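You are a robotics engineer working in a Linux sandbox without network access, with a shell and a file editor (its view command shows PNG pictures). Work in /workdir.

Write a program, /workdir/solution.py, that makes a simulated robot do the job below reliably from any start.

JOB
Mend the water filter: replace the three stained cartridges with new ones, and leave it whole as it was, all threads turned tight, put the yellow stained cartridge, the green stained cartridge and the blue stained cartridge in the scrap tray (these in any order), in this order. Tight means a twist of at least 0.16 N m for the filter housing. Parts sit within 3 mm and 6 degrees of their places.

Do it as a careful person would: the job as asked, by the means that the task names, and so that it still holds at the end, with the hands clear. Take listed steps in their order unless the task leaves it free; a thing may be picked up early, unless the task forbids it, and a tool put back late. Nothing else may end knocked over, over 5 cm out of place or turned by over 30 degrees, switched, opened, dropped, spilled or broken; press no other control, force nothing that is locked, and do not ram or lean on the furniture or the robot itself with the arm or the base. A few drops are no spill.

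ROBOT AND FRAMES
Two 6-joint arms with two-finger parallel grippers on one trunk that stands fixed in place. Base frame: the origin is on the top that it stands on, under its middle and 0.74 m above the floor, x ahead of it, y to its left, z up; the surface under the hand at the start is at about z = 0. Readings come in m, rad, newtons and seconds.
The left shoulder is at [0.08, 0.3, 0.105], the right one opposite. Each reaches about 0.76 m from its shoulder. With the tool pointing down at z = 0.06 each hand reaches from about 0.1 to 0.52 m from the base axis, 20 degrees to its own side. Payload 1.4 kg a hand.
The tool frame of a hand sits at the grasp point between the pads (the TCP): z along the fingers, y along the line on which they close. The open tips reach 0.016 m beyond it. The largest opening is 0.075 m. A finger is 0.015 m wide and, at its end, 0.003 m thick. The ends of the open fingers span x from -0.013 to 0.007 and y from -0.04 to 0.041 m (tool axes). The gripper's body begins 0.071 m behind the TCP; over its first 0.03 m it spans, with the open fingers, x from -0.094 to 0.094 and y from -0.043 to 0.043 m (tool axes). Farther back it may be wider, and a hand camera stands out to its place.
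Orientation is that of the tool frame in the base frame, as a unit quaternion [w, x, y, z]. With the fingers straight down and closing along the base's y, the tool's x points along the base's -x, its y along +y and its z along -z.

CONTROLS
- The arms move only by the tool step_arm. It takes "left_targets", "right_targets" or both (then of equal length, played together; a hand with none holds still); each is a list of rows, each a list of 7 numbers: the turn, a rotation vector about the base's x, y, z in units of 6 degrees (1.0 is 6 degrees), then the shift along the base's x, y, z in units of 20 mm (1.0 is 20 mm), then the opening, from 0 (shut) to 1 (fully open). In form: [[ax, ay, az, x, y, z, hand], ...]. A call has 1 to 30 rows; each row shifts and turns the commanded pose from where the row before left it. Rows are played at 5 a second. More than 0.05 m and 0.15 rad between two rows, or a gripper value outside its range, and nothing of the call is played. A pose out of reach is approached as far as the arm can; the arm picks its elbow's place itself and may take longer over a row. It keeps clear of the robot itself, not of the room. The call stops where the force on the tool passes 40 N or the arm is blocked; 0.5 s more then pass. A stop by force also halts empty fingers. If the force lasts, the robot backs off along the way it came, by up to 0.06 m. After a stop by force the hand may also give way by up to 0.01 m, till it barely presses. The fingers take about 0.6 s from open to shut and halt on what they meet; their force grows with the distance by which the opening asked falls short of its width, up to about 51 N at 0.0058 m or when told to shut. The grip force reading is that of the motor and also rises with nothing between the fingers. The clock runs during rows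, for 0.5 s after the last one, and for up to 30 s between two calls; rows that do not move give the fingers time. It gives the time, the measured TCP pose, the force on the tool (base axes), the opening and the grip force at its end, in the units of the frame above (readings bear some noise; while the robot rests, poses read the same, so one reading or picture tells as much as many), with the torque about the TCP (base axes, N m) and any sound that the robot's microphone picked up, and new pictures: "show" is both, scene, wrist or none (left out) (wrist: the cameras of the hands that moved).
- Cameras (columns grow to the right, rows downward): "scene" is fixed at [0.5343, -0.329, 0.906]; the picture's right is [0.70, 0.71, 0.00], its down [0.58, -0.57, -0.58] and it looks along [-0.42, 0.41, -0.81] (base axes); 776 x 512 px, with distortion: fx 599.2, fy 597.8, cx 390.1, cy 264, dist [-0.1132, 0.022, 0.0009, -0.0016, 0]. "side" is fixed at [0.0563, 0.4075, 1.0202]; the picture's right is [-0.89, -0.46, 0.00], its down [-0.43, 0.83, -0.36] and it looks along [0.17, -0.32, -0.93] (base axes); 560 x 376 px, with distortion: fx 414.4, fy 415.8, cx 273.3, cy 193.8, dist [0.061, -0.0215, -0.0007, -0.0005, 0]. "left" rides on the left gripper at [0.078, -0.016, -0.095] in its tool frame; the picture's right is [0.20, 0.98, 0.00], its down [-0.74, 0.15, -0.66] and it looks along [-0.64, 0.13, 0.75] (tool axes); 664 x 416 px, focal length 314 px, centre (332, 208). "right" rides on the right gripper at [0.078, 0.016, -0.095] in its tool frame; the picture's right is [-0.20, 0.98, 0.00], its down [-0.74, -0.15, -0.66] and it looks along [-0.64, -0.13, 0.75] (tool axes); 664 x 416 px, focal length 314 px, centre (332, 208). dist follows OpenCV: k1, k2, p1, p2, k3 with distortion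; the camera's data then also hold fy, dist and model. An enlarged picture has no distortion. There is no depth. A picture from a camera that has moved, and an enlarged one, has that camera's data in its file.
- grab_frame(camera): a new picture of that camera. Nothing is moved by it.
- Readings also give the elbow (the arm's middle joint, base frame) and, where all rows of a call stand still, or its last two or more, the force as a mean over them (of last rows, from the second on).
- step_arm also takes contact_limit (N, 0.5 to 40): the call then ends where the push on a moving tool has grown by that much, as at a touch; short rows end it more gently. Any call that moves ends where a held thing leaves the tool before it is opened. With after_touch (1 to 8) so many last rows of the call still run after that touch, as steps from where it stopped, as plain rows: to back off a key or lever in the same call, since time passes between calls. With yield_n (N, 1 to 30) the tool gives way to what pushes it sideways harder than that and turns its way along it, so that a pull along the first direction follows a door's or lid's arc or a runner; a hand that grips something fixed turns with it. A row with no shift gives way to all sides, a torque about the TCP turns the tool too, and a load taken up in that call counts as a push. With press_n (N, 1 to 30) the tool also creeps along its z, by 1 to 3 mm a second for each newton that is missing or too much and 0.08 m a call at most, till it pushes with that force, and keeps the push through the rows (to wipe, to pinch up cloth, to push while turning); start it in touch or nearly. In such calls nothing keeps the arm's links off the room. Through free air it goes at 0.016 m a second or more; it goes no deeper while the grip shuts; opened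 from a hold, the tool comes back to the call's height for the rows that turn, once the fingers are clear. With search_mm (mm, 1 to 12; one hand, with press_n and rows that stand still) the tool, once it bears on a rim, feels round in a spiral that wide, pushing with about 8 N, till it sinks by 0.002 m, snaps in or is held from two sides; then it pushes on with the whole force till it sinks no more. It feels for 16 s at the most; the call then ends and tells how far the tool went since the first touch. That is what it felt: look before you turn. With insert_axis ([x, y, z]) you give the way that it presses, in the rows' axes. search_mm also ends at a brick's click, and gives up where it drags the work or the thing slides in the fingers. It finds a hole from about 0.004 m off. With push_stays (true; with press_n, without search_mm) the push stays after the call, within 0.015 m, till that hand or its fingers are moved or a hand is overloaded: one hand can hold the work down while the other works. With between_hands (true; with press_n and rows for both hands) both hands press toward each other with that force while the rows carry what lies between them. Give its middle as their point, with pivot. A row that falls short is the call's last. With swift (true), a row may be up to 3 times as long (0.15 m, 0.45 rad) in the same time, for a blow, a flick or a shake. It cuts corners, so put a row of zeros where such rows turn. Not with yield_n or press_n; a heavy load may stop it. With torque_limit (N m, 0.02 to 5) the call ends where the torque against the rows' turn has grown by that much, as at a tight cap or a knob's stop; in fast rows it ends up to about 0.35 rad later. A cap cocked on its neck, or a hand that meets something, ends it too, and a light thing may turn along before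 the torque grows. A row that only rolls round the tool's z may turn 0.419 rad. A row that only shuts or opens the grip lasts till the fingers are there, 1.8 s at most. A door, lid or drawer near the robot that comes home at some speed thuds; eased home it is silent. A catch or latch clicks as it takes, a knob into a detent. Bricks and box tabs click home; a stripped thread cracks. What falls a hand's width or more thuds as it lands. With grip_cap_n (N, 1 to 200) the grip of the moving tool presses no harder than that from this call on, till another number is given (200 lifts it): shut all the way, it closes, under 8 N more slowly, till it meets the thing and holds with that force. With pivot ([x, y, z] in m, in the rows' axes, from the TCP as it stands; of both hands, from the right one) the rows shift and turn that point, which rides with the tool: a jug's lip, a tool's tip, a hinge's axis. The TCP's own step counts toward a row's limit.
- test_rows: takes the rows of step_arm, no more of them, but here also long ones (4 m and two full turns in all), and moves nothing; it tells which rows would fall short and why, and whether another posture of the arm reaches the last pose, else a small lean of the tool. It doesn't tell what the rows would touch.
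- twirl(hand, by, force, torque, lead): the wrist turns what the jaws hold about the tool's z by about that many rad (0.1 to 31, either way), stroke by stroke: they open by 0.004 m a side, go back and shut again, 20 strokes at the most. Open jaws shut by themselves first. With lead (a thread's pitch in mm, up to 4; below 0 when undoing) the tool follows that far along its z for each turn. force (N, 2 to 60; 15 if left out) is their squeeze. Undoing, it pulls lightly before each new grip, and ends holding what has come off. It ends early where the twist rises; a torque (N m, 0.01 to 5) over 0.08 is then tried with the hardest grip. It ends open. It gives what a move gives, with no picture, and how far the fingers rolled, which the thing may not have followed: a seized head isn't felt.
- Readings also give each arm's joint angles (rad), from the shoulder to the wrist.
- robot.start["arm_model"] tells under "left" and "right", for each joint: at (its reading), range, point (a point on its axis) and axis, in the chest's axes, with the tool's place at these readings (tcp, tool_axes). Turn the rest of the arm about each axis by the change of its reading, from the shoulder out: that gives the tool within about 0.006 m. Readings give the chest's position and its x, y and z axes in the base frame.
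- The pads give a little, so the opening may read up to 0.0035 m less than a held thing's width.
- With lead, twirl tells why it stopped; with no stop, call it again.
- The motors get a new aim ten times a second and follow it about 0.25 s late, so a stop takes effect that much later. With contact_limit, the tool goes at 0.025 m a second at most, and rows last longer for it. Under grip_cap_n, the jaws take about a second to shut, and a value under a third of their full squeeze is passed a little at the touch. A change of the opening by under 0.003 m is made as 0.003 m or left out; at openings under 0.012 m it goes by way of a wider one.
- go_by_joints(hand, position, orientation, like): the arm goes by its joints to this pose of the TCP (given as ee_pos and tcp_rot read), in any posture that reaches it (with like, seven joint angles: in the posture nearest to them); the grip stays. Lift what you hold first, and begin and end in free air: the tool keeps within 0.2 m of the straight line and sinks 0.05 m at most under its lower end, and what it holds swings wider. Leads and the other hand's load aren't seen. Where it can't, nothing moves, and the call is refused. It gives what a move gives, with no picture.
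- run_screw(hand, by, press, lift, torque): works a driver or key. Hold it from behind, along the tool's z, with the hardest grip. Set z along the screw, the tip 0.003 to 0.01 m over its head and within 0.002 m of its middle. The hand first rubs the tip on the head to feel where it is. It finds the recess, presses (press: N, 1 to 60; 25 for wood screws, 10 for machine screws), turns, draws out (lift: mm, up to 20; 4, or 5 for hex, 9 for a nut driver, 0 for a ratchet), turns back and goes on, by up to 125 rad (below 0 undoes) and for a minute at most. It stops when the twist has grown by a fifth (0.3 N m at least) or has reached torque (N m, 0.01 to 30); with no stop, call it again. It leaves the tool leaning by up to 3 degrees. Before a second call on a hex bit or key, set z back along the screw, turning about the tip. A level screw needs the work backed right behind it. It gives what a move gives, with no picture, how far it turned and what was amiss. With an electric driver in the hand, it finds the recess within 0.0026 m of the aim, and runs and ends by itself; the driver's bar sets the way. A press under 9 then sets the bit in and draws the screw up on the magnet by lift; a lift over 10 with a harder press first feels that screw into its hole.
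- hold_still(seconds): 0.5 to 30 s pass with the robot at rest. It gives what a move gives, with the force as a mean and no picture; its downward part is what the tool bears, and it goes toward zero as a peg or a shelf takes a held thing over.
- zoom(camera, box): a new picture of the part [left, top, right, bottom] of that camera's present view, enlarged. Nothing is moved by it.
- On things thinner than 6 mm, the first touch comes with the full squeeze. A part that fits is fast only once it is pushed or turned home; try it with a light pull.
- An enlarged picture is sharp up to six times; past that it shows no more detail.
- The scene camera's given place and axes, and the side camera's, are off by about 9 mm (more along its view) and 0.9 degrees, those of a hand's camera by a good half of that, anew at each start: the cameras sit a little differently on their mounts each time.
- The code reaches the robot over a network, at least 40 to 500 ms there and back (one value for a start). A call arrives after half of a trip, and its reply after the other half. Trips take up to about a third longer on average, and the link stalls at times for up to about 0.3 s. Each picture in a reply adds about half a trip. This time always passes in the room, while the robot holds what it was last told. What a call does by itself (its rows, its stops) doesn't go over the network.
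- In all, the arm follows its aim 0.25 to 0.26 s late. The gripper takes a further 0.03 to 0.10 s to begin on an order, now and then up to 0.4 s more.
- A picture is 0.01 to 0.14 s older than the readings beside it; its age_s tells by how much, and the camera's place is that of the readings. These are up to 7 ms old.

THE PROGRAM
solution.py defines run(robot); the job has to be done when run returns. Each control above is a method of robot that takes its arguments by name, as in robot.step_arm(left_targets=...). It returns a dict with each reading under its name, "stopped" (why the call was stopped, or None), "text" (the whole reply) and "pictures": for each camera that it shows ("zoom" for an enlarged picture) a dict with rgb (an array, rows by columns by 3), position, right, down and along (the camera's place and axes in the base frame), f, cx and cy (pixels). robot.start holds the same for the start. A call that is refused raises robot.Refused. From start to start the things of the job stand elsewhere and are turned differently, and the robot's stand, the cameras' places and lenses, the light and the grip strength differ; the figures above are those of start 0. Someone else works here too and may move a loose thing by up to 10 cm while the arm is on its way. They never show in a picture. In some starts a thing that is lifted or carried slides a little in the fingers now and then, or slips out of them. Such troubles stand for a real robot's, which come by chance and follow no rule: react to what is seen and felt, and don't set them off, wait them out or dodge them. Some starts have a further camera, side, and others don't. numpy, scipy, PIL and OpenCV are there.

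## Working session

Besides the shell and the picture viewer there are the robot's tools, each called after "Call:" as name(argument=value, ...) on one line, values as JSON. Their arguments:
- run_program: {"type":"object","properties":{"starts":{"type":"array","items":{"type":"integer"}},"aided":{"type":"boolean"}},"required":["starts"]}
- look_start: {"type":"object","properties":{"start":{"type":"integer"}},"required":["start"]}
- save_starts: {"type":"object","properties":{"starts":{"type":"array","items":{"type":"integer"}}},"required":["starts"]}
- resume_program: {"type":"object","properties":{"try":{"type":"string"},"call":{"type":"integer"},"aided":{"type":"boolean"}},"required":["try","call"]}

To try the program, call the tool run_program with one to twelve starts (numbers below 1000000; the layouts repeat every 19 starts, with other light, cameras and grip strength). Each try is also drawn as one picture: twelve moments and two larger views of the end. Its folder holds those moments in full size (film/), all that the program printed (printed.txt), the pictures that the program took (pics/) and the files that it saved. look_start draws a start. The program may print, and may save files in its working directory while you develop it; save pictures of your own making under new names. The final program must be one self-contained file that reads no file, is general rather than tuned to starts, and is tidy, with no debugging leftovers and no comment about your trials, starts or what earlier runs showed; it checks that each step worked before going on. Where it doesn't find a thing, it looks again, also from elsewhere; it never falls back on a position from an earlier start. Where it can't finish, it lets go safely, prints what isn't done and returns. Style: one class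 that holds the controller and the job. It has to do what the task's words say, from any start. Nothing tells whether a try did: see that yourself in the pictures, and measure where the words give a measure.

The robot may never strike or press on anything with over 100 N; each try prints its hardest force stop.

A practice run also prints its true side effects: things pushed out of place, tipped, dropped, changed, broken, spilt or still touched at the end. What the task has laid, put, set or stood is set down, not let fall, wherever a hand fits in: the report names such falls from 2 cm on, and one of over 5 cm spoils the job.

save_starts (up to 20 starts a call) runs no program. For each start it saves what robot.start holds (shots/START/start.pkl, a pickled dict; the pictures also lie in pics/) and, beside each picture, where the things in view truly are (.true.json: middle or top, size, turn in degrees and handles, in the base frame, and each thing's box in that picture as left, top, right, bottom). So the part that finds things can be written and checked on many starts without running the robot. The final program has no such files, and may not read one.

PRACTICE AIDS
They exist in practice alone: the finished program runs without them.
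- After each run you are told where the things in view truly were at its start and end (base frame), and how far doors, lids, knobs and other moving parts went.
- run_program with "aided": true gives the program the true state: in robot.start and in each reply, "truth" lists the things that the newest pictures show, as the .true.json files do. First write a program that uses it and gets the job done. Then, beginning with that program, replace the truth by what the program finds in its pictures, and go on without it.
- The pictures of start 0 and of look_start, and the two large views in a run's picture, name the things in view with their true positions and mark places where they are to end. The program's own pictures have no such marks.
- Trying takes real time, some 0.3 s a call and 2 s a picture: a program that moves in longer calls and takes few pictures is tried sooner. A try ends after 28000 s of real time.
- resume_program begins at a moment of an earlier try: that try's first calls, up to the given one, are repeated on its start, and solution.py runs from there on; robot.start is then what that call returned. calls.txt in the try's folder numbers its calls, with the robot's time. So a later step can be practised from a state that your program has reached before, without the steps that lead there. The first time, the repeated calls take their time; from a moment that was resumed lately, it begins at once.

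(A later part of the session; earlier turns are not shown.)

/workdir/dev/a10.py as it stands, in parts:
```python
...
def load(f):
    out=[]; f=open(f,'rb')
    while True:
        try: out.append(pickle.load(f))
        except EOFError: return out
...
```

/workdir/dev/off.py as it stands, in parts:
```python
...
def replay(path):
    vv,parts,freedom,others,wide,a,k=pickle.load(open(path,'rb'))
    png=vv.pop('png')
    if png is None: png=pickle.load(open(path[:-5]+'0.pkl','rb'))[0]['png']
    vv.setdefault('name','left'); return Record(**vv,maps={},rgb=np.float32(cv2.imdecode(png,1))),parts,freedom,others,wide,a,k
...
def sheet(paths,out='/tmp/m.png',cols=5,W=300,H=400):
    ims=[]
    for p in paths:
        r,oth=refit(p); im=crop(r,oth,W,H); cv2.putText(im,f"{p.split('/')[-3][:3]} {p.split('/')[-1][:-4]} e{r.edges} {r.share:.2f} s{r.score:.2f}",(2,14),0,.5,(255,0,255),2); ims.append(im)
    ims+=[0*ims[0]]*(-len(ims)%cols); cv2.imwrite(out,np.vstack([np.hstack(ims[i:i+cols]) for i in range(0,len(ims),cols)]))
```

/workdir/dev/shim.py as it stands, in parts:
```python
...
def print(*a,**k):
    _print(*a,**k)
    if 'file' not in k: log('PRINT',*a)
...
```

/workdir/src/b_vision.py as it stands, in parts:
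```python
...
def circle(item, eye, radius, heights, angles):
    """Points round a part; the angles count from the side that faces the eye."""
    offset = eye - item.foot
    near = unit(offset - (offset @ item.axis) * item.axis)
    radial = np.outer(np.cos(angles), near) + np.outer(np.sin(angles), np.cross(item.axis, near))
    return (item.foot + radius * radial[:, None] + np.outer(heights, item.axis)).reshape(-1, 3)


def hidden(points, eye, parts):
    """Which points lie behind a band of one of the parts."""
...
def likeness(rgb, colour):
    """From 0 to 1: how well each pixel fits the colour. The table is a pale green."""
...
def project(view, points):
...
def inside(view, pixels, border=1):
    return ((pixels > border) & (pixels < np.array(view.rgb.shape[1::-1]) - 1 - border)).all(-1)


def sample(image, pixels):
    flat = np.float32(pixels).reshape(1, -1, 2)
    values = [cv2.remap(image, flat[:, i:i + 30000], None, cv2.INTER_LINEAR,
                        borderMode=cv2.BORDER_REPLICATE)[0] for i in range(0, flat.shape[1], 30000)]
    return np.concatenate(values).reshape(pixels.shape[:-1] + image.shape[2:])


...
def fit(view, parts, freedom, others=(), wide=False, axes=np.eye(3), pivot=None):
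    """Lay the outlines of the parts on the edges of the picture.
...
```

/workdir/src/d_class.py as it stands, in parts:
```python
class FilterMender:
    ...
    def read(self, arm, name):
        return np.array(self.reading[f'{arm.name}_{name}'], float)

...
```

Call:
run_program(starts=[7,10,14,18], aided=true)

```text
start 7: the program ran to its end; ended at 2477 s after 1034 calls; force stops 0; side effects: none; picture: runs/021_start7/film.png
truly, at the start (base frame, m): filter cartridge middle [0.286, 0.055, 0.048], turned 136.0 degrees; filter cartridge middle [0.351, -0.257, 0.048], turned -168.0 degrees; filter cartridge middle [0.109, -0.155, 0.048], turned -135.0 degrees; filter housing middle [0.395, 0.287, 0.093], turned -90.0 degrees; filter housing middle [0.395, 0.192, 0.093], turned -90.0 degrees; filter housing middle [0.395, 0.097, 0.093], turned -90.0 degrees; stained cartridge middle [0.395, 0.287, 0.082], turned -90.0 degrees; stained cartridge middle [0.395, 0.192, 0.082], turned -90.0 degrees; stained cartridge middle [0.395, 0.097, 0.082], turned -90.0 degrees; filter scrap top [0.345, 0.465, 0.004], turned -90.0 degrees; filter base middle [0.395, 0.165, 0.085], turned -90.0 degrees; swivel spout middle [0.395, -0.463, 0.052], turned 0.0 degrees; scrap tray middle [0.345, 0.465, 0.02], turned -90.0 degrees; limiter ring middle [0.255, -0.385, 0.005], turned -90.0 degrees; spout rest middle [0.395, -0.463, 0.023], turned 0.0 degrees; foot ring middle [0.255, -0.575, 0.006], turned -90.0 degrees
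truly, at the end (base frame, m): filter cartridge middle [0.395, 0.287, 0.082], turned 134.0 degrees; filter cartridge middle [0.394, 0.192, 0.082], turned -111.0 degrees; filter cartridge middle [0.395, 0.097, 0.082], turned -97.0 degrees; filter housing middle [0.395, 0.287, 0.093], turned 90.0 degrees; filter housing middle [0.395, 0.192, 0.093], turned 140.0 degrees; filter housing middle [0.395, 0.097, 0.093], turned 80.0 degrees; stained cartridge middle [0.168, 0.069, 0.048], turned -119.0 degrees; stained cartridge middle [0.36, 0.501, 0.052], turned 5.0 degrees; stained cartridge middle [0.281, 0.505, 0.052], turned 19.0 degrees; filter scrap top [0.345, 0.465, 0.004], turned -90.0 degrees; glide ring middle [0.255, -0.475, 0.004], turned -90.0 degrees; foot ring middle [0.255, -0.575, 0.006], turned -90.0 degrees; limiter ring middle [0.255, -0.385, 0.005], turned -90.0 degrees; swivel spout middle [0.395, -0.463, 0.052], turned 0.0 degrees; scrap tray middle [0.345, 0.465, 0.02], turned -90.0 degrees; spout rest middle [0.395, -0.463, 0.023], turned 0.0 degrees
Setback: the blue stained cartridge is not where it was.
Setback: the blue stained cartridge was not found.
Setback: the green stained cartridge is not where it was.
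Setback: the green stained cartridge was not found.
Setback: the green stained cartridge was not found.
Setback: the green stained cartridge was not found.
Setback: the green stained cartridge was not found.
Setback: the green stained cartridge was not found.
Setback: the green stained cartridge was not found.
Setback: the green stained cartridge was not found.
Setback: the green stained cartridge was not found.
Setback: the green stained cartridge was not found.
Setback: the green stained cartridge was not found.

start 10: the program ran to its end; ended at 2953 s after 1557 calls; force stops 0; side effects: none; picture: runs/021_start10/film.png
truly, at the start (base frame, m): filter cartridge middle [0.21, -0.417, 0.048], turned 87.0 degrees; filter cartridge middle [0.192, -0.266, 0.048], turned 19.0 degrees; filter cartridge middle [0.214, -0.118, 0.048], turned 94.0 degrees; filter housing middle [0.345, 0.037, 0.093], turned -90.0 degrees; filter housing middle [0.345, -0.058, 0.093], turned -90.0 degrees; filter housing middle [0.346, -0.153, 0.093], turned -90.0 degrees; stained cartridge middle [0.345, 0.037, 0.082], turned -90.0 degrees; stained cartridge middle [0.346, -0.058, 0.082], turned -90.0 degrees; stained cartridge middle [0.346, -0.153, 0.082], turned -90.0 degrees; filter scrap top [0.295, 0.215, 0.004], turned -90.0 degrees; scrap tray middle [0.295, 0.215, 0.02], turned -90.0 degrees; leaflet middle [0.526, 0.168, 0.133], turned -91.0 degrees; filter base middle [0.345, -0.085, 0.085], turned -90.0 degrees; limiter ring middle [0.205, -0.635, 0.005], turned -90.0 degrees; swivel spout middle [0.345, -0.713, 0.052], turned 0.0 degrees; spout rest middle [0.345, -0.713, 0.023], turned 0.0 degrees
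truly, at the end (base frame, m): filter cartridge middle [0.345, 0.037, 0.082], turned -147.0 degrees; filter cartridge middle [0.345, -0.059, 0.082], turned 114.0 degrees; filter cartridge middle [0.346, -0.153, 0.082], turned 83.0 degrees; filter housing middle [0.345, 0.037, 0.093], turned 103.0 degrees; filter housing middle [0.345, -0.058, 0.093], turned 99.0 degrees; filter housing middle [0.345, -0.153, 0.093], turned 104.0 degrees; stained cartridge middle [0.232, 0.187, 0.052], turned -167.0 degrees; stained cartridge middle [0.311, 0.258, 0.052], turned 31.0 degrees; stained cartridge middle [0.234, 0.259, 0.052], turned -17.0 degrees; filter scrap top [0.295, 0.215, 0.004], turned -90.0 degrees; scrap tray middle [0.295, 0.215, 0.02], turned -90.0 degrees; filter base middle [0.345, -0.085, 0.085], turned -90.0 degrees; leaflet middle [0.526, 0.168, 0.133], turned -91.0 degrees
Setback: the housing of the yellow station has been moved.
Setback: the blue stained cartridge is not where it was.
Setback: the blue stained cartridge was not found.
Setback: the blue stained cartridge was not found.
Setback: the blue stained cartridge was not found.
Setback: the blue stained cartridge was not found.
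Setback: the blue stained cartridge was not found.
Setback: the blue stained cartridge was not found.
Setback: the blue stained cartridge was not found.
Setback: the blue stained cartridge was not found.
Setback: the green stained cartridge is not where it was.

start 14: the program ran to its end; ended at 1435 s after 660 calls; force stops 0; side effects: none; picture: runs/021_start14/film.png
truly, at the start (base frame, m): filter cartridge middle [0.006, -0.116, 0.048], turned 17.0 degrees; filter cartridge middle [0.109, 0.07, 0.048], turned 139.0 degrees; filter cartridge middle [0.208, 0.075, 0.048], turned -64.0 degrees; filter housing middle [0.341, 0.065, 0.093], turned -135.0 degrees; filter housing middle [0.274, -0.002, 0.093], turned -135.0 degrees; filter housing middle [0.206, -0.069, 0.093], turned -135.0 degrees; stained cartridge middle [0.341, 0.065, 0.082], turned -135.0 degrees; stained cartridge middle [0.274, -0.002, 0.082], turned -135.0 degrees; stained cartridge middle [0.206, -0.069, 0.082], turned -135.0 degrees; filter scrap top [0.431, 0.226, 0.004], turned -135.0 degrees; scrap tray middle [0.431, 0.226, 0.02], turned -135.0 degrees; filter base middle [0.255, -0.021, 0.085], turned -135.0 degrees; leaflet middle [0.583, -0.024, 0.133], turned -135.0 degrees
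truly, at the end (base frame, m): filter cartridge middle [0.006, -0.116, 0.048], turned 17.0 degrees; filter cartridge middle [0.109, 0.07, 0.048], turned 139.0 degrees; filter cartridge middle [0.206, -0.069, 0.082], turned -96.0 degrees; filter housing middle [0.341, 0.065, 0.093], turned -135.0 degrees; filter housing middle [0.274, -0.002, 0.093], turned -135.0 degrees; filter housing middle [0.303, 0.208, 0.029], turned -136.0 degrees; stained cartridge middle [0.341, 0.065, 0.082], turned -135.0 degrees; stained cartridge middle [0.274, -0.002, 0.082], turned -135.0 degrees; stained cartridge middle [0.122, 0.009, 0.048], turned -138.0 degrees; filter scrap top [0.434, 0.229, 0.004], turned -135.0 degrees; swivel spout middle [-0.19, -0.465, 0.052], turned -45.0 degrees; spout rest middle [-0.189, -0.465, 0.023], turned -45.0 degrees
truly, parts that move: third window handle turns from 0 (shut) to 90 (open) degrees: 0 at the start, 0 to 0 on the way, 0 at the end
Setback: the right arm was stopped in row 7 (right hand): the held thing left the tool; the commanded pose is now the measured one.
Setback: the housing of the blue station was not found.
Setback: the housing of the blue station was not found.
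Setback: the housing of the blue station was not found.
Setback: the housing of the blue station was not found.
Setback: the housing of the blue station was not found.
Setback: the housing of the blue station was not found.
Setback: the housing of the blue station was not found.
Setback: the housing of the blue station was not found.
Setback: the housing of the blue station was not found.
Setback: the housing of the blue station was not found.
Setback: the housing of the blue station was not found.
Setback: the housing of the blue station was not found.

start 18: the program ran to its end; ended at 1539 s after 697 calls; force stops 0; side effects: none; picture: runs/021_start18/film.png
truly, at the start (base frame, m): filter cartridge middle [0.062, -0.134, 0.048], turned 23.0 degrees; filter cartridge middle [0.207, -0.192, 0.048], turned 156.0 degrees; filter cartridge middle [0.272, -0.337, 0.048], turned 136.0 degrees; filter housing middle [0.295, 0.137, 0.093], turned -90.0 degrees; filter housing middle [0.295, 0.042, 0.093], turned -90.0 degrees; filter housing middle [0.295, -0.053, 0.093], turned -90.0 degrees; stained cartridge middle [0.295, 0.137, 0.082], turned -90.0 degrees; stained cartridge middle [0.295, 0.042, 0.082], turned -90.0 degrees; stained cartridge middle [0.295, -0.053, 0.082], turned -90.0 degrees; filter scrap top [0.245, 0.315, 0.004], turned -90.0 degrees; leaflet middle [0.508, 0.291, 0.133], turned -91.0 degrees; scrap tray middle [0.245, 0.315, 0.02], turned -90.0 degrees; filter base middle [0.295, 0.015, 0.085], turned -90.0 degrees; swivel spout middle [0.295, -0.613, 0.052], turned 0.0 degrees; spout rest middle [0.295, -0.613, 0.023], turned 0.0 degrees
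truly, at the end (base frame, m): filter cartridge middle [0.295, 0.137, 0.082], turned 79.0 degrees; filter cartridge middle [0.295, 0.042, 0.082], turned -153.0 degrees; filter cartridge middle [0.295, -0.052, 0.082], turned -93.0 degrees; filter housing middle [0.295, 0.137, 0.093], turned 142.0 degrees; filter housing middle [0.295, 0.042, 0.093], turned 127.0 degrees; filter housing middle [0.295, -0.053, 0.093], turned 87.0 degrees; stained cartridge middle [0.213, 0.276, 0.052], turned -164.0 degrees; stained cartridge middle [0.281, 0.352, 0.052], turned -69.0 degrees; stained cartridge middle [0.19, 0.354, 0.052], turned 39.0 degrees; filter scrap top [0.245, 0.315, 0.004], turned -90.0 degrees; limiter ring middle [0.155, -0.535, 0.005], turned -90.0 degrees; glide ring middle [0.155, -0.625, 0.004], turned -90.0 degrees; swivel spout middle [0.295, -0.613, 0.052], turned 0.0 degrees; spout rest middle [0.295, -0.613, 0.023], turned 0.0 degrees; foot ring middle [0.155, -0.725, 0.006], turned -90.0 degrees; scrap tray middle [0.245, 0.315, 0.02], turned -90.0 degrees
Setback: the blue stained cartridge is not where it was.
Setback: the green stained cartridge is not where it was.
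```

```bash
cd /workdir; for n in 7 10 14 18; do grep -- "----" runs/021_start$n/log.txt | tail -1; done; grep -n -B22 -A3 "PRINT" runs/021_start14/log.txt | grep -v "fit n" | head -40 | cut -c1-200; grep -n -B16 "PRINT" runs/021_start18/log.txt | head -20 | cut -c1-170
```

```text
1032 ---- t=2467 real=3456 cpu=123
1555 ---- t=2949 real=4510 cpu=134
 658 ---- t=1425 real=1869 cpu=195
 696 ---- t=1534 real=2186 cpu=77
214- 163      = filter True [277.2  -5.5  34. ] 44.8
216- 163     = the new blue cartridge station seated True foot [209.5 -72.6  33.7] tilt 0.1 off [-0.3 -0.2 -0.3] TRUE [206. -69.  82.] tilt 0 yaw -96.0 d=[ 3.4 -3.5 -0.8]
217- 163 ---- t=366 real=619 cpu=24
218- 163 > transfer the housing of the blue station station
219- 163  = plan (0.74,right,0.52,part[209.7 -72.4  40.3])
220- 163  > pick right the housing of the blue station 0.52
221- 163   > inspect right the housing of the blue station .
222- 164    travel l [146.1 512.7 227.5] az 65 tilt 27 e=[-5.5 -1.6  2.8] clr 87
223- 166    travel r [193.4 143.4 169.2] az 59 tilt 23 e=[-0.6 -1.1  3.4] clr 38
225- 167     = the housing of the blue station table seated False foot [249.5 175.2   3.2] tilt 0.2 TRUE [247. 175.  59.] tilt 0 yaw 65.0 d=[ 2.4 -0.   3.2]
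226- 167    = the housing of the blue station table seated False foot [249.5 175.2   3.2] tilt 0.2 TRUE [247. 175.  59.] tilt 0 yaw 65.0 d=[ 2.4 -0.   3.2]
227- 168   travel r [249.4 174.8 163.1] az 75 tilt 30 e=[-2.3  1.5  0.6] clr 30
229- 169   = check [-0.4 -1.   0. ]  TRUE [247. 175.  59.] tilt 0 yaw 65.0 d=[ 2.  -1.   3.2]
230- 172   line r [249.  173.8 108.2] e=[ 0.   0.1 -1. ] er=[-0.   0.2  0.1] F=[3.  7.9 2.1] M=[-12.  -3.  -6.] gap=74.9 gf=0
231- 173   = grip F=[ 2.   3.8 -0.1] M=[ 1. -3. -6.] gap=56.9 gf=29
232- 174   line r [249.4 174.8 168.2] e=[ 0.7 -3.5 -2.9] er=[-0.7  0.1 -0.1] F=[-3.5 -8.8 -6.3] M=[9. 6. 0.] gap=56.9 gf=29
233- 174  > insert right
234- 175    !! step_arm stopped in row 7 (right hand): the held thing left the tool; the commanded pose is now the measured one ['stopped in row 7 (right hand): the held thing left the tool; the comma
235: 176 PRINT Setback: the right arm was stopped in row 7 (right hand): the held thing left the tool; the commanded pose is now the measured one.
236- 176 > free_hands
237- 178 ---- t=402 real=657 cpu=25
238- 178 > find_things
--
283- 210  travel l [146.1 512.7 227.5] az 65 tilt 27 e=[-2.4 10.4 -4. ] clr 87
284- 211  travel r [ 175.  -441.6  226.4] az -51 tilt 24 e=[ 0.6 -1.3 -0.6] clr 10
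289- 213  travel r [ 245.7 -301.7  226.4] az -1 tilt 24 e=[-3.7 -0.9  0.5] clr 63
294- 215  travel r [ 206.1 -181.2  226.4] az 39 tilt 24 e=[-0.6 -0.9 -1.9] clr 40
299- 217  travel r [  98.2 -114.4  226.4] az 79 tilt 24 e=[-0.1  1.3 -1.2] clr 43
304: 218 PRINT Setback: the housing of the blue station was not found.
305- 218 > free_hands
306- 218 ---- t=486 real=771 cpu=39
307- 218 > find_things
--
352- 250  travel l [146.1 512.7 227.5] az 65 tilt 27 e=[-5.7  6.2  0.1] clr 87
353- 251  travel r [ 175.  -441.6  226.4] az -51 tilt 24 e=[-2.2  0.2  1. ] clr 10
358- 253  travel r [ 245.7 -301.7  226.4] az -1 tilt 24 e=[-3.2 -0.5 -2.7] clr 63
363- 255  travel r [ 206.1 -181.2  226.4] az 39 tilt 24 e=[-0.4  1.8 -1.6] clr 40
368- 257  travel r [  98.2 -114.4  226.4] az 79 tilt 24 e=[ 1.7 -1.1  1.6] clr 43
373: 258 PRINT Setback: the housing of the blue station was not found.
374- 258 > free_hands
837- 619   > release left rec tray
838- 621    line l [180.9 351.4 134.7] e=[0.8 0.6 0.1] er=[ 0.2  0.1 -0. ] F=[-1.7  0.6 -3.3] M=[-3. -1. -5.] gap=75.1 gf=0
839- 621    > inspect left the blue stained cartridge .
840- 622     travel l [168.8 321.7 146. ] az 45 tilt 15 e=[ 0.5 -0.7 -1.1] clr 37
841- 623       fit n1 w0 edges 45 share 0.36 score 0.58 d=[ 1.  -1.4 -0.7] cam [-0.   0.   0.2] [ 0. -0.  0.]
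842- 623       fit n1 w1 edges 45 share 0.36 score 0.58 d=[ 1.  -1.4 -0.7] cam [-0.   0.   0.2] [ 0. -0.  0.]
843- 623       fit n1 w0 edges 45 share 0.36 score 0.58 d=[ 1.5 -0.3  0.6] cam [-0.   0.  -0.2] [-0. -0.  0.]
844- 623       fit n1 w1 edges 45 share 0.36 score 0.58 d=[ 1.5 -0.3  0.6] cam [-0.   0.  -0.2] [-0. -0.  0.]
845- 624     travel l [204.2 352.8 140.8] az 17 tilt 2 e=[-5.7 -1.3  2.2] clr 33
846- 625       fit n1 w0 edges 36 share 0.30 score 0.42 d=[ 0.7 -1.3  1.2] cam [-0.   0.  -0.3] [-0.  0.  0.]
847- 625       fit n1 w1 edges 36 share 0.30 score 0.42 d=[ 0.7 -1.3  1.2] cam [-0.   0.  -0.3] [-0.  0.  0.]
848- 626     travel l [180.4 351.1 141. ] az 66 tilt 10 e=[ 0.6  1.3 -0.1] clr 33
849- 627       fit n1 w0 edges 42 share 0.35 score 0.59 d=[ 0.1 -1.9  0.2] cam [-0.   0.  -0.1] [-0. -0.  0.]
850- 627       fit n1 w1 edges 42 share 0.35 score 0.59 d=[ 0.1 -1.9  0.2] cam [-0.   0.  -0.1] [-0. -0.  0.]
851- 627       fit n1 w0 edges 42 share 0.35 score 0.60 d=[ 4.2 -1.3  1.6] cam [-0.   0.  -0.5] [-0. -0.  0.]
852- 627       fit n1 w1 edges 42 share 0.35 score 0.60 d=[ 4.2 -1.3  1.6] cam [-0.   0.  -0.5] [-0. -0.  0.]
853: 627 PRINT Setback: the blue stained cartridge is not where it was.
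--
891- 650    > inspect left the green stained cartridge .
892- 651     travel l [237.  369.9 160.2] az -21 tilt 22 e=[ 0.3 -0.2 -1. ] clr 57
```

View /workdir/runs/021_start14/film.png

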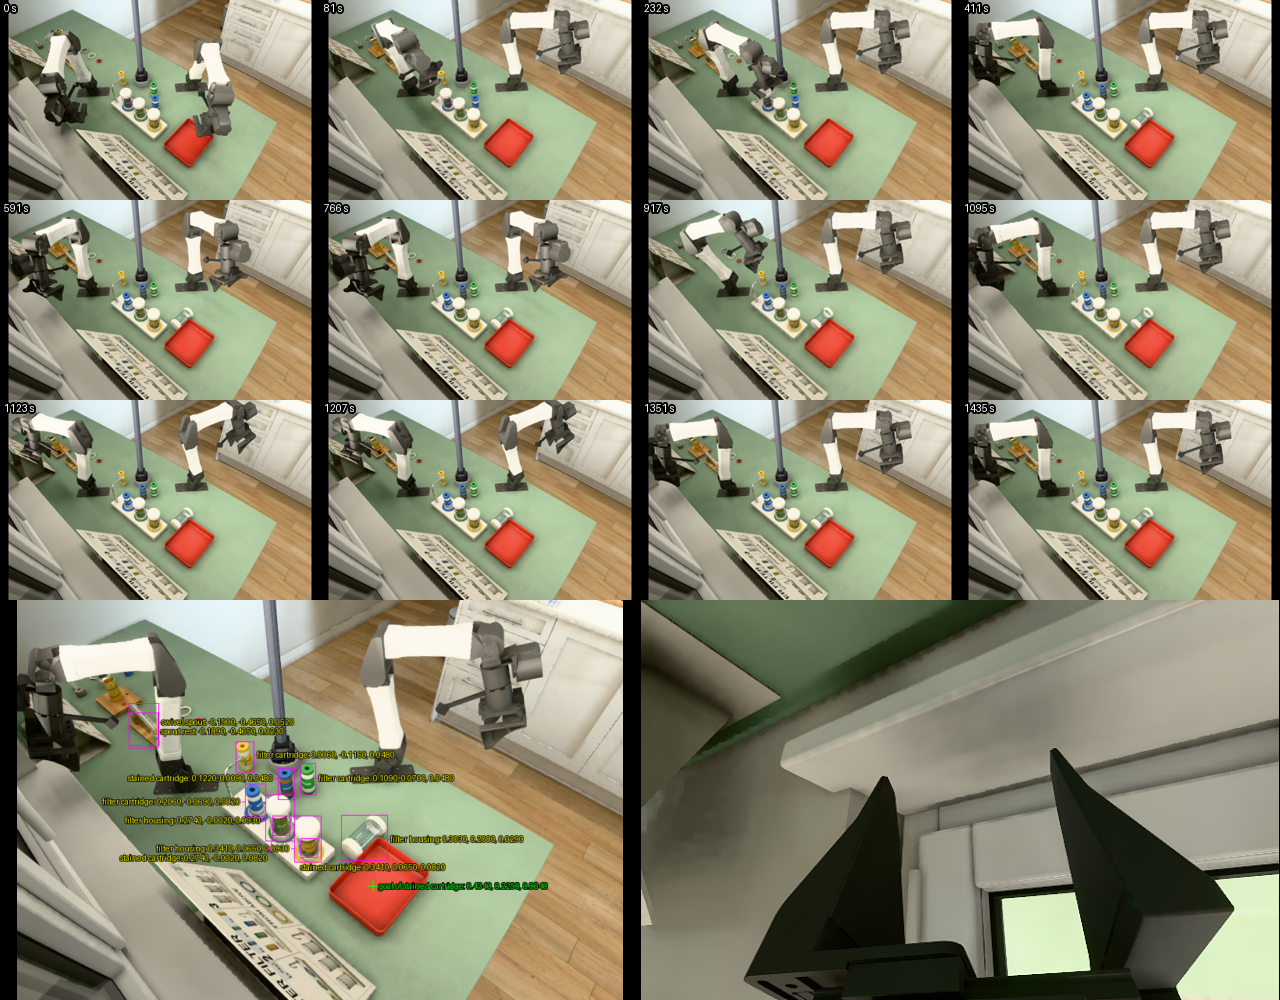

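```bash
cd /workdir && grep -h -B14 "PRINT.*not where" runs/021_start{7,10}/log.txt | grep "fit n1 w0" | cut -c1-100; grep -B8 -A3 "has been moved" runs/021_start10/log.txt | cut -c1-200; cat > /tmp/t1.py <<'E'
exec(open('/workdir/dev/off.py').read())
L=[]
for n in (18,7,10):
    log=open(f'/workdir/runs/021_start{n}/log.txt').read().split('\n'); on=False; k=0
    for l in log:
        if 'release' in l: on='tray' in l
        if '----' in l: on=False
        if on and 'fit n1' in l:
            f=f'/workdir/runs/021_start{n}/fits/{int(l.split()[0]):04d}_0.pkl'
            if f not in L: L.append(f)
print(len(L)); pickle.dump(L,open('/tmp/L.pkl','wb')); sheet(L[:20],W=300,H=320)
E
python /tmp/t1.py
```

```text
 646       fit n1 w0 edges 38 share 0.31 score 0.58 d=[ 0.9 -2.4  1.2] cam [-0.   0.  -0.3] [-0.  0.
 648       fit n1 w0 edges 50 share 0.40 score 0.57 d=[ 0.4 -1.8 -0.1] cam [-0.  0.  0.] [-0. -0.  0
 648       fit n1 w0 edges 47 share 0.38 score 0.58 d=[-5.4 -6.   1.7] cam [ 0.   0.  -0.5] [-0.1  0
 650       fit n1 w0 edges 51 share 0.40 score 0.65 d=[ 1.  -2.3  0. ] cam [-0.  0. -0.] [-0. -0.  0
 650       fit n1 w0 edges 37 share 0.29 score 0.65 d=[ 0.5 -3.7  1.7] cam [-0.   0.  -0.5] [-0. -0.
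 708       fit n1 w0 edges 49 share 0.39 score 0.57 d=[0.6 0.7 1.7] cam [-0.  -0.  -0.5] [-0.  0.  0
 710       fit n1 w0 edges 47 share 0.41 score 0.50 d=[-0.8  0.1  0.2] cam [ 0.  -0.  -0.1] [-0. -0.
 710       fit n1 w0 edges 42 share 0.37 score 0.48 d=[-6.2 -2.8  2.1] cam [ 0.   0.  -0.6] [-0.   0
 712       fit n1 w0 edges 50 share 0.40 score 0.58 d=[ 0.5 -0.7  0.2] cam [-0.   0.  -0.1] [-0. -0.
 712       fit n1 w0 edges 47 share 0.38 score 0.59 d=[0.6 1.4 1.4] cam [-0.  -0.  -0.4] [-0. -0.  0
1148       fit n1 w0 edges 53 share 0.42 score 0.54 d=[-0.6  1.2 -0.4] cam [ 0.  -0.   0.1] [-0.  0.
1148       fit n1 w0 edges 57 share 0.45 score 0.54 d=[-3.9  0.8  1.3] cam [ 0.  -0.  -0.4] [-0.  0.
1150       fit n1 w0 edges 48 share 0.40 score 0.51 d=[-1.  -0.3  0.7] cam [ 0.   0.  -0.2] [-0.  0.
1150       fit n1 w0 edges 49 share 0.40 score 0.52 d=[-4.1 -0.3  2.3] cam [ 0.   0.  -0.6] [-0.  0.
1152       fit n1 w0 edges 53 share 0.44 score 0.60 d=[ 0.6 -0.5  0.2] cam [-0.   0.  -0.1] [ 0.  0.
1152       fit n1 w0 edges 52 share 0.43 score 0.60 d=[ 0.9 -1.2  1.7] cam [-0.   0.  -0.5] [ 0.  0.
1504       fit n1 w0 edges 33 share 0.27 score 0.49 d=[-0.4 -0.1  0.1] cam [ 0.  0. -0.] [-0. -0.  0
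1504       fit n1 w0 edges 32 share 0.26 score 0.49 d=[-3.5 -0.5  0.9] cam [ 0.   0.  -0.2] [-0.  0.
1506       fit n1 w0 edges 41 share 0.33 score 0.50 d=[-0.9 -0.7  0.2] cam [ 0.   0.  -0.1] [-0. -0.
1506       fit n1 w0 edges 37 share 0.30 score 0.50 d=[1.3 0.2 0.2] cam [-0.  -0.  -0.1] [-0. -0.  0
1508       fit n1 w0 edges 31 share 0.26 score 0.45 d=[-2.  -1.   0.9] cam [ 0.   0.  -0.2] [-0.  0.
1508       fit n1 w0 edges 14 share 0.12 score 0.46 d=[ 0.1 -0.9  0. ] cam [-0.  0. -0.] [-0.  0.  0
 758  > inspect left the housing of the yellow station .
 759   travel l [293.5  49.  161.3] az -27 tilt 25 e=[ 2.1 -0.3  1.8] clr 21
 760     fit n5 w0 edges 236 share 0.88 score 0.98 d=[3.7 3.4 0. ] cam [-0.1 -0.1  1.9] [-0.3 -0.2 -0. ]
 760    = filter True [348.5 -59.3  34. ] 89.8
 760    fit n1 w0 edges 89 share 0.88 score 1.00 d=[-0.3  0.4  0.6] cam [ 0. -0. -0.] [-0. -0.  0.]
 760   = the housing of the yellow station station seated True foot [348.5  35.8  40.4] tilt 0.4 off [-0.3  0.1  6.4] TRUE [345.  37.  99.] tilt 0 yaw 103.0 d=[ 3.7 -1.6  0.4]
 761  travel l [348.4  35.9 190.5] az -45 tilt 20 e=[-0.4 -3.6  0.5] clr 19
 762   fit n1 w0 edges 14 share 0.21 score 1.00 d=[-2.1 -0.7  0. ] cam [0.1 0.1 0.3] [-0. -0.  0.]
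 762 PRINT Setback: the housing of the yellow station has been moved.
 762 > free_hands
 763 ---- t=1578 real=2318 cpu=59
 763 > tighten the housing of the yellow station
21
```

View /tmp/m.png

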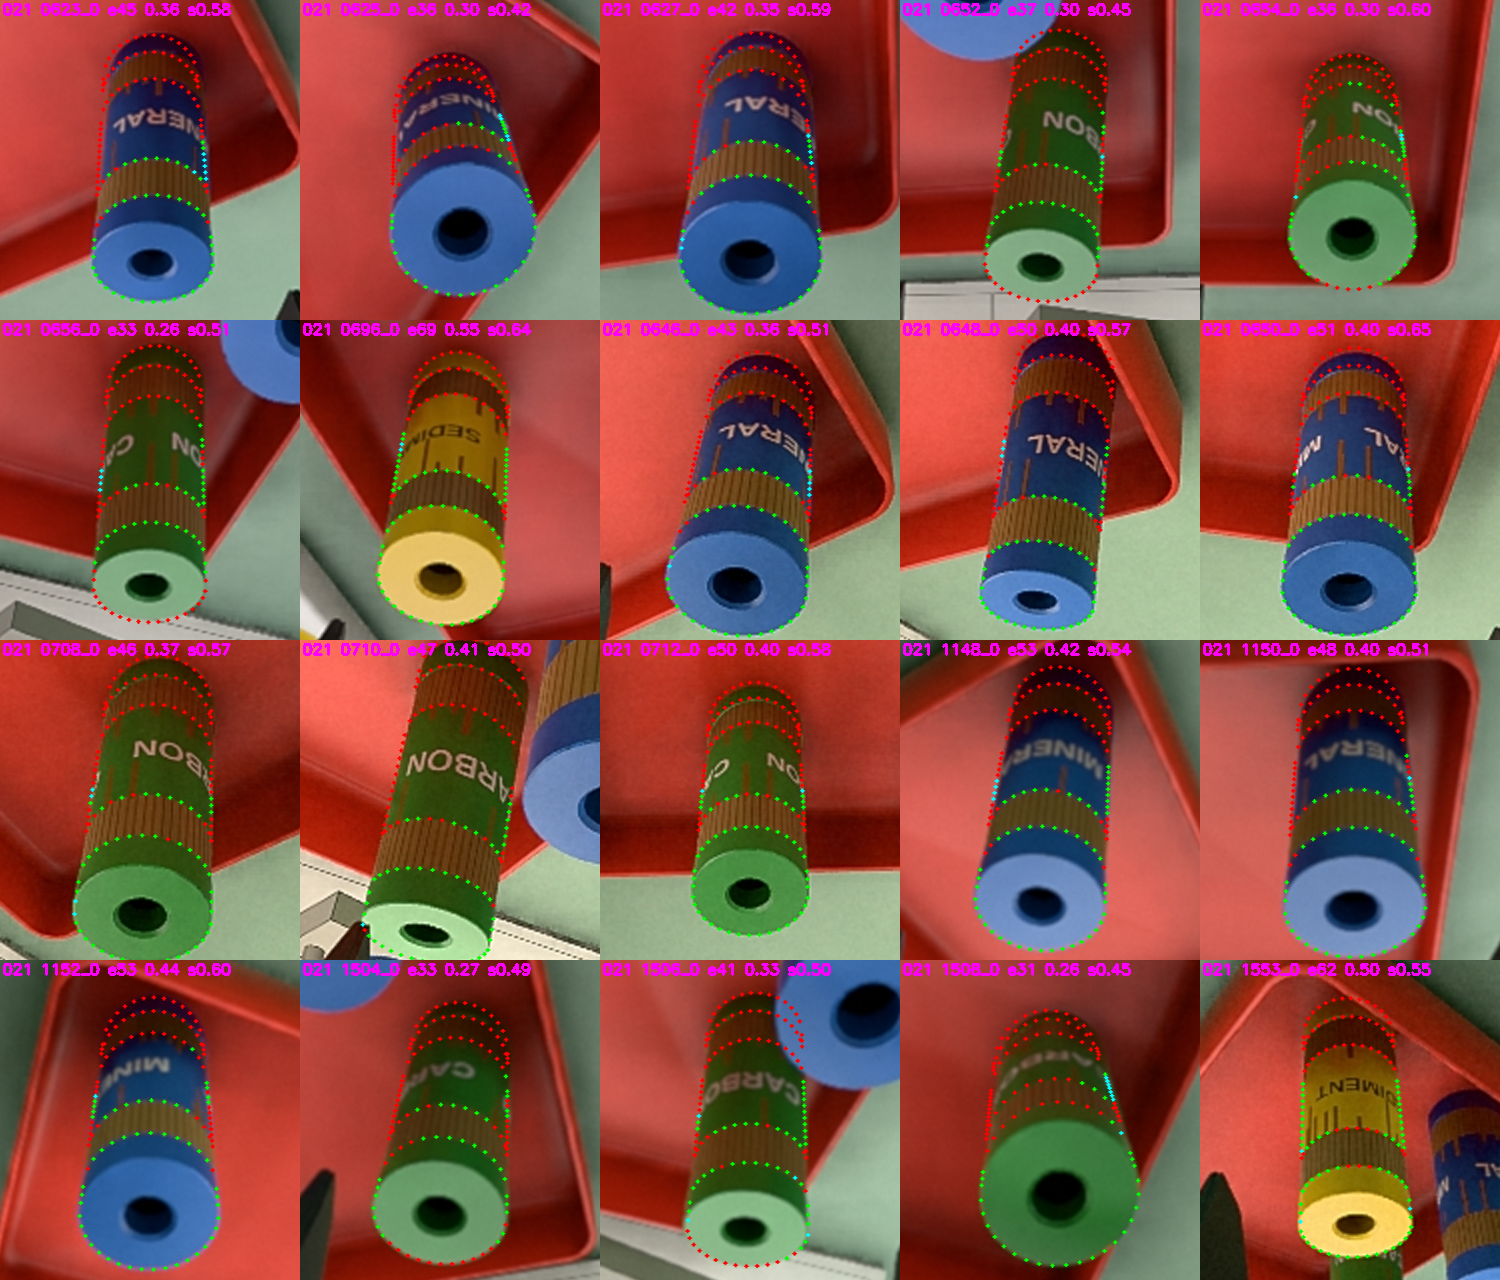

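```bash
cd /workdir && cat > dev/t_pix.py <<'E'
exec(open('/workdir/dev/off.py').read())
D={}
tray=set(pickle.load(open('/tmp/L.pkl','rb')))
def add(k,v,pts,parts,oth):
    ok=inside(v,project(v,pts),3)&~hidden(pts,v.eye,[*parts,*oth,*v.blinds])
    if ok.any(): D.setdefault(k,[]).append(sample(v.rgb,project(v,pts[ok])))
for f in sorted(glob.glob('/workdir/runs/02[01]_*/fits/*_[01].pkl')):
    v,parts,fr,oth,w,a,k=replay(f)
    if len(parts)>1 or w: continue
    r=fit(v,parts,fr,oth,w,*a,**k); v=r.view; it=r.parts[0]; t='T' if f in tray else ''
    if not(r.share>.5 and r.edges>40 or t): continue
    A=np.linspace(-1,1,9)
    for rad,lo,hi,c in it.bands:
        if hi-lo>.008: add(('pale' if c=='white' and len(it.bands)==5 else c)+t,v,circle(it,v.eye,rad,[(lo+hi)/2+(.014 if hi-lo>.03 else 0)],A),[it],oth)
    add(it.bands[0][3]+'top',v,circle(it,v.eye,.013,[it.bands[-1][2]],np.arange(9)*.7),[it],oth)
    if it.foot[2]<.008: add('red' if t else 'table',v,circle(it,v.eye,it.bands[0][0]+.009,[0],A*1.5),[it],oth)
D={k:np.vstack(x) for k,x in D.items()}; pickle.dump(D,open('/workdir/dev/pix.pkl','wb'))
E
python dev/t_pix.py; cat > /tmp/t2.py <<'E'
exec(open('/workdir/dev/off.py').read())
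D=pickle.load(open('/workdir/dev/pix.pkl','rb'))
C=['blue','green','yellow','brown','pale','white','table','red']
print(' '*16,C)
for k in sorted(D):
    x=D[k]; hsv=cv2.cvtColor(np.float32(x).reshape(-1,1,3)/255,cv2.COLOR_RGB2HSV)[:,0]; g=x@[-1.5,3,-1.5]/(x.sum(1)+1)
    if k=='red': hsv[:,0]=(hsv[:,0]+180)%360-180
    P=lambda a,f:'/'.join(format(z,f) for z in np.percentile(a,[5,25,50,75,95]))
    print(f'{k:9s}{len(x):5d}',' '.join(f'{likeness(x,c).mean()*100:3.0f}' for c in C),'h',P(hsv[:,0],'.0f'),'s',P(hsv[:,1]*100,'.0f'),'v',P(hsv[:,2]*100,'.0f'),'g',P(g*100,'.0f'))
E
python /tmp/t2.py
```

```text
                 ['blue', 'green', 'yellow', 'brown', 'pale', 'white', 'table', 'red']
blue      1581  97   0   0   0   1   0   9   0 h 205/208/209/211/216 s 53/76/83/88/93 v 28/37/42/47/59 g -10/-2/1/5/11
blueT      243  53   0   0   0   3   1   0   7 h 208/214/226/309/350 s 35/63/74/85/98 v 13/24/33/39/49 g -141/-85/-26/-11/3
bluetop    563  84   0   0   0  18  11   0   0 h 206/214/216/218/225 s 6/36/55/68/79 v 37/62/71/80/89 g -12/-9/-7/-5/0
brown     1656   0   1  13  97   0   0  78   0 h 33/37/40/42/45 s 49/58/65/71/80 v 26/31/35/41/51 g 4/10/15/19/26
brownT     378   1   0   2  54   0   0  15  13 h 15/21/27/32/42 s 60/70/81/93/98 v 21/29/34/39/51 g -52/-26/-8/3/18
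green     1459   0  95   1   2   0   0   2   0 h 82/115/123/129/134 s 53/67/74/80/87 v 24/31/35/39/46 g 54/105/126/143/173
greenT     243   1  45  21   4   0   0  11   2 h 27/49/82/93/117 s 63/74/81/92/99 v 14/22/27/31/39 g -9/44/76/100/129
greentop   536   0  63   0   0  44  10  42   0 h 87/110/119/123/126 s 10/25/32/45/61 v 33/54/66/72/80 g 7/28/37/61/94
pale      1521   0   0   0   0  99  93  24   0 h 38/52/67/80/94 s 7/11/13/16/19 v 48/57/64/71/83 g 2/5/7/9/12
red        176   2   0   0   0   0   0   0  97 h 2/3/6/8/11 s 55/69/77/86/94 v 35/49/59/67/81 g -81/-68/-61/-52/-38
table      697   0   0   0   0  95   7  95   4 h 87/98/112/125/134 s 14/17/19/21/26 v 41/48/53/59/67 g 12/17/19/21/24
white     2284   0   0   0   0  99  97  15   0 h 40/57/76/96/115 s 4/8/10/13/16 v 45/57/64/70/80 g 1/4/6/8/11
whitetop  1496   0   0   0   0 100 100   0   0 h 16/38/60/102/180 s 0/2/4/6/11 v 82/93/98/100/100 g -1/0/2/3/4
yellow    1347   0   0  99   6   0   0  11   0 h 45/48/50/51/52 s 84/92/95/97/99 v 42/55/62/68/79 g 37/44/48/52/56
yellowT     81   0   0  67   1   0   0  36   6 h 19/34/43/47/50 s 90/95/97/99/100 v 32/39/51/55/72 g -42/12/36/44/52
yellowtop  389   0   0  86   8  13   7  63   0 h 39/42/45/47/50 s 19/45/55/82/96 v 31/75/90/96/100 g 4/11/17/35/49
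```

```bash
cd /workdir; wc -l src/*.py dev/*.py; ls runs
```

```text
   206 src/a_head.py
   456 src/b_vision.py
    67 src/c_room.py
   902 src/d_class.py
     6 dev/a1.py
    17 dev/a10.py
    15 dev/a11.py
    28 dev/a2.py
    16 dev/a3.py
    38 dev/a4.py
    30 dev/a5.py
    23 dev/a6.py
    26 dev/a7.py
    20 dev/a8.py
    11 dev/a9.py
   317 dev/b_vision_old.py
     7 dev/build.py
   157 dev/core.py
     8 dev/ed.py
    46 dev/kin.py
    19 dev/kin0.py
    53 dev/lib.py
    12 dev/mo.py
    20 dev/mont.py
    57 dev/off.py
    19 dev/ov.py
   100 dev/shim.py
     7 dev/t_col.py
     9 dev/t_crop.py
    26 dev/t_det.py
    10 dev/t_lay.py
     6 dev/t_lay2.py
    17 dev/t_pix.py
    17 dev/t_tint.py
    15 dev/tri.py
   142 dev/vis.py
  2925 total
002_start9
003_start6
004_start12
004_start3
005_start12
006_start12
007_start12
008_start12
009_start12
010_start12
011_start12
012_start12
013_start12
014_start12
015_start12
016_start12
017_start0
018_start0
019_start0
020_start0
021_start10
021_start14
021_start18
021_start7
```

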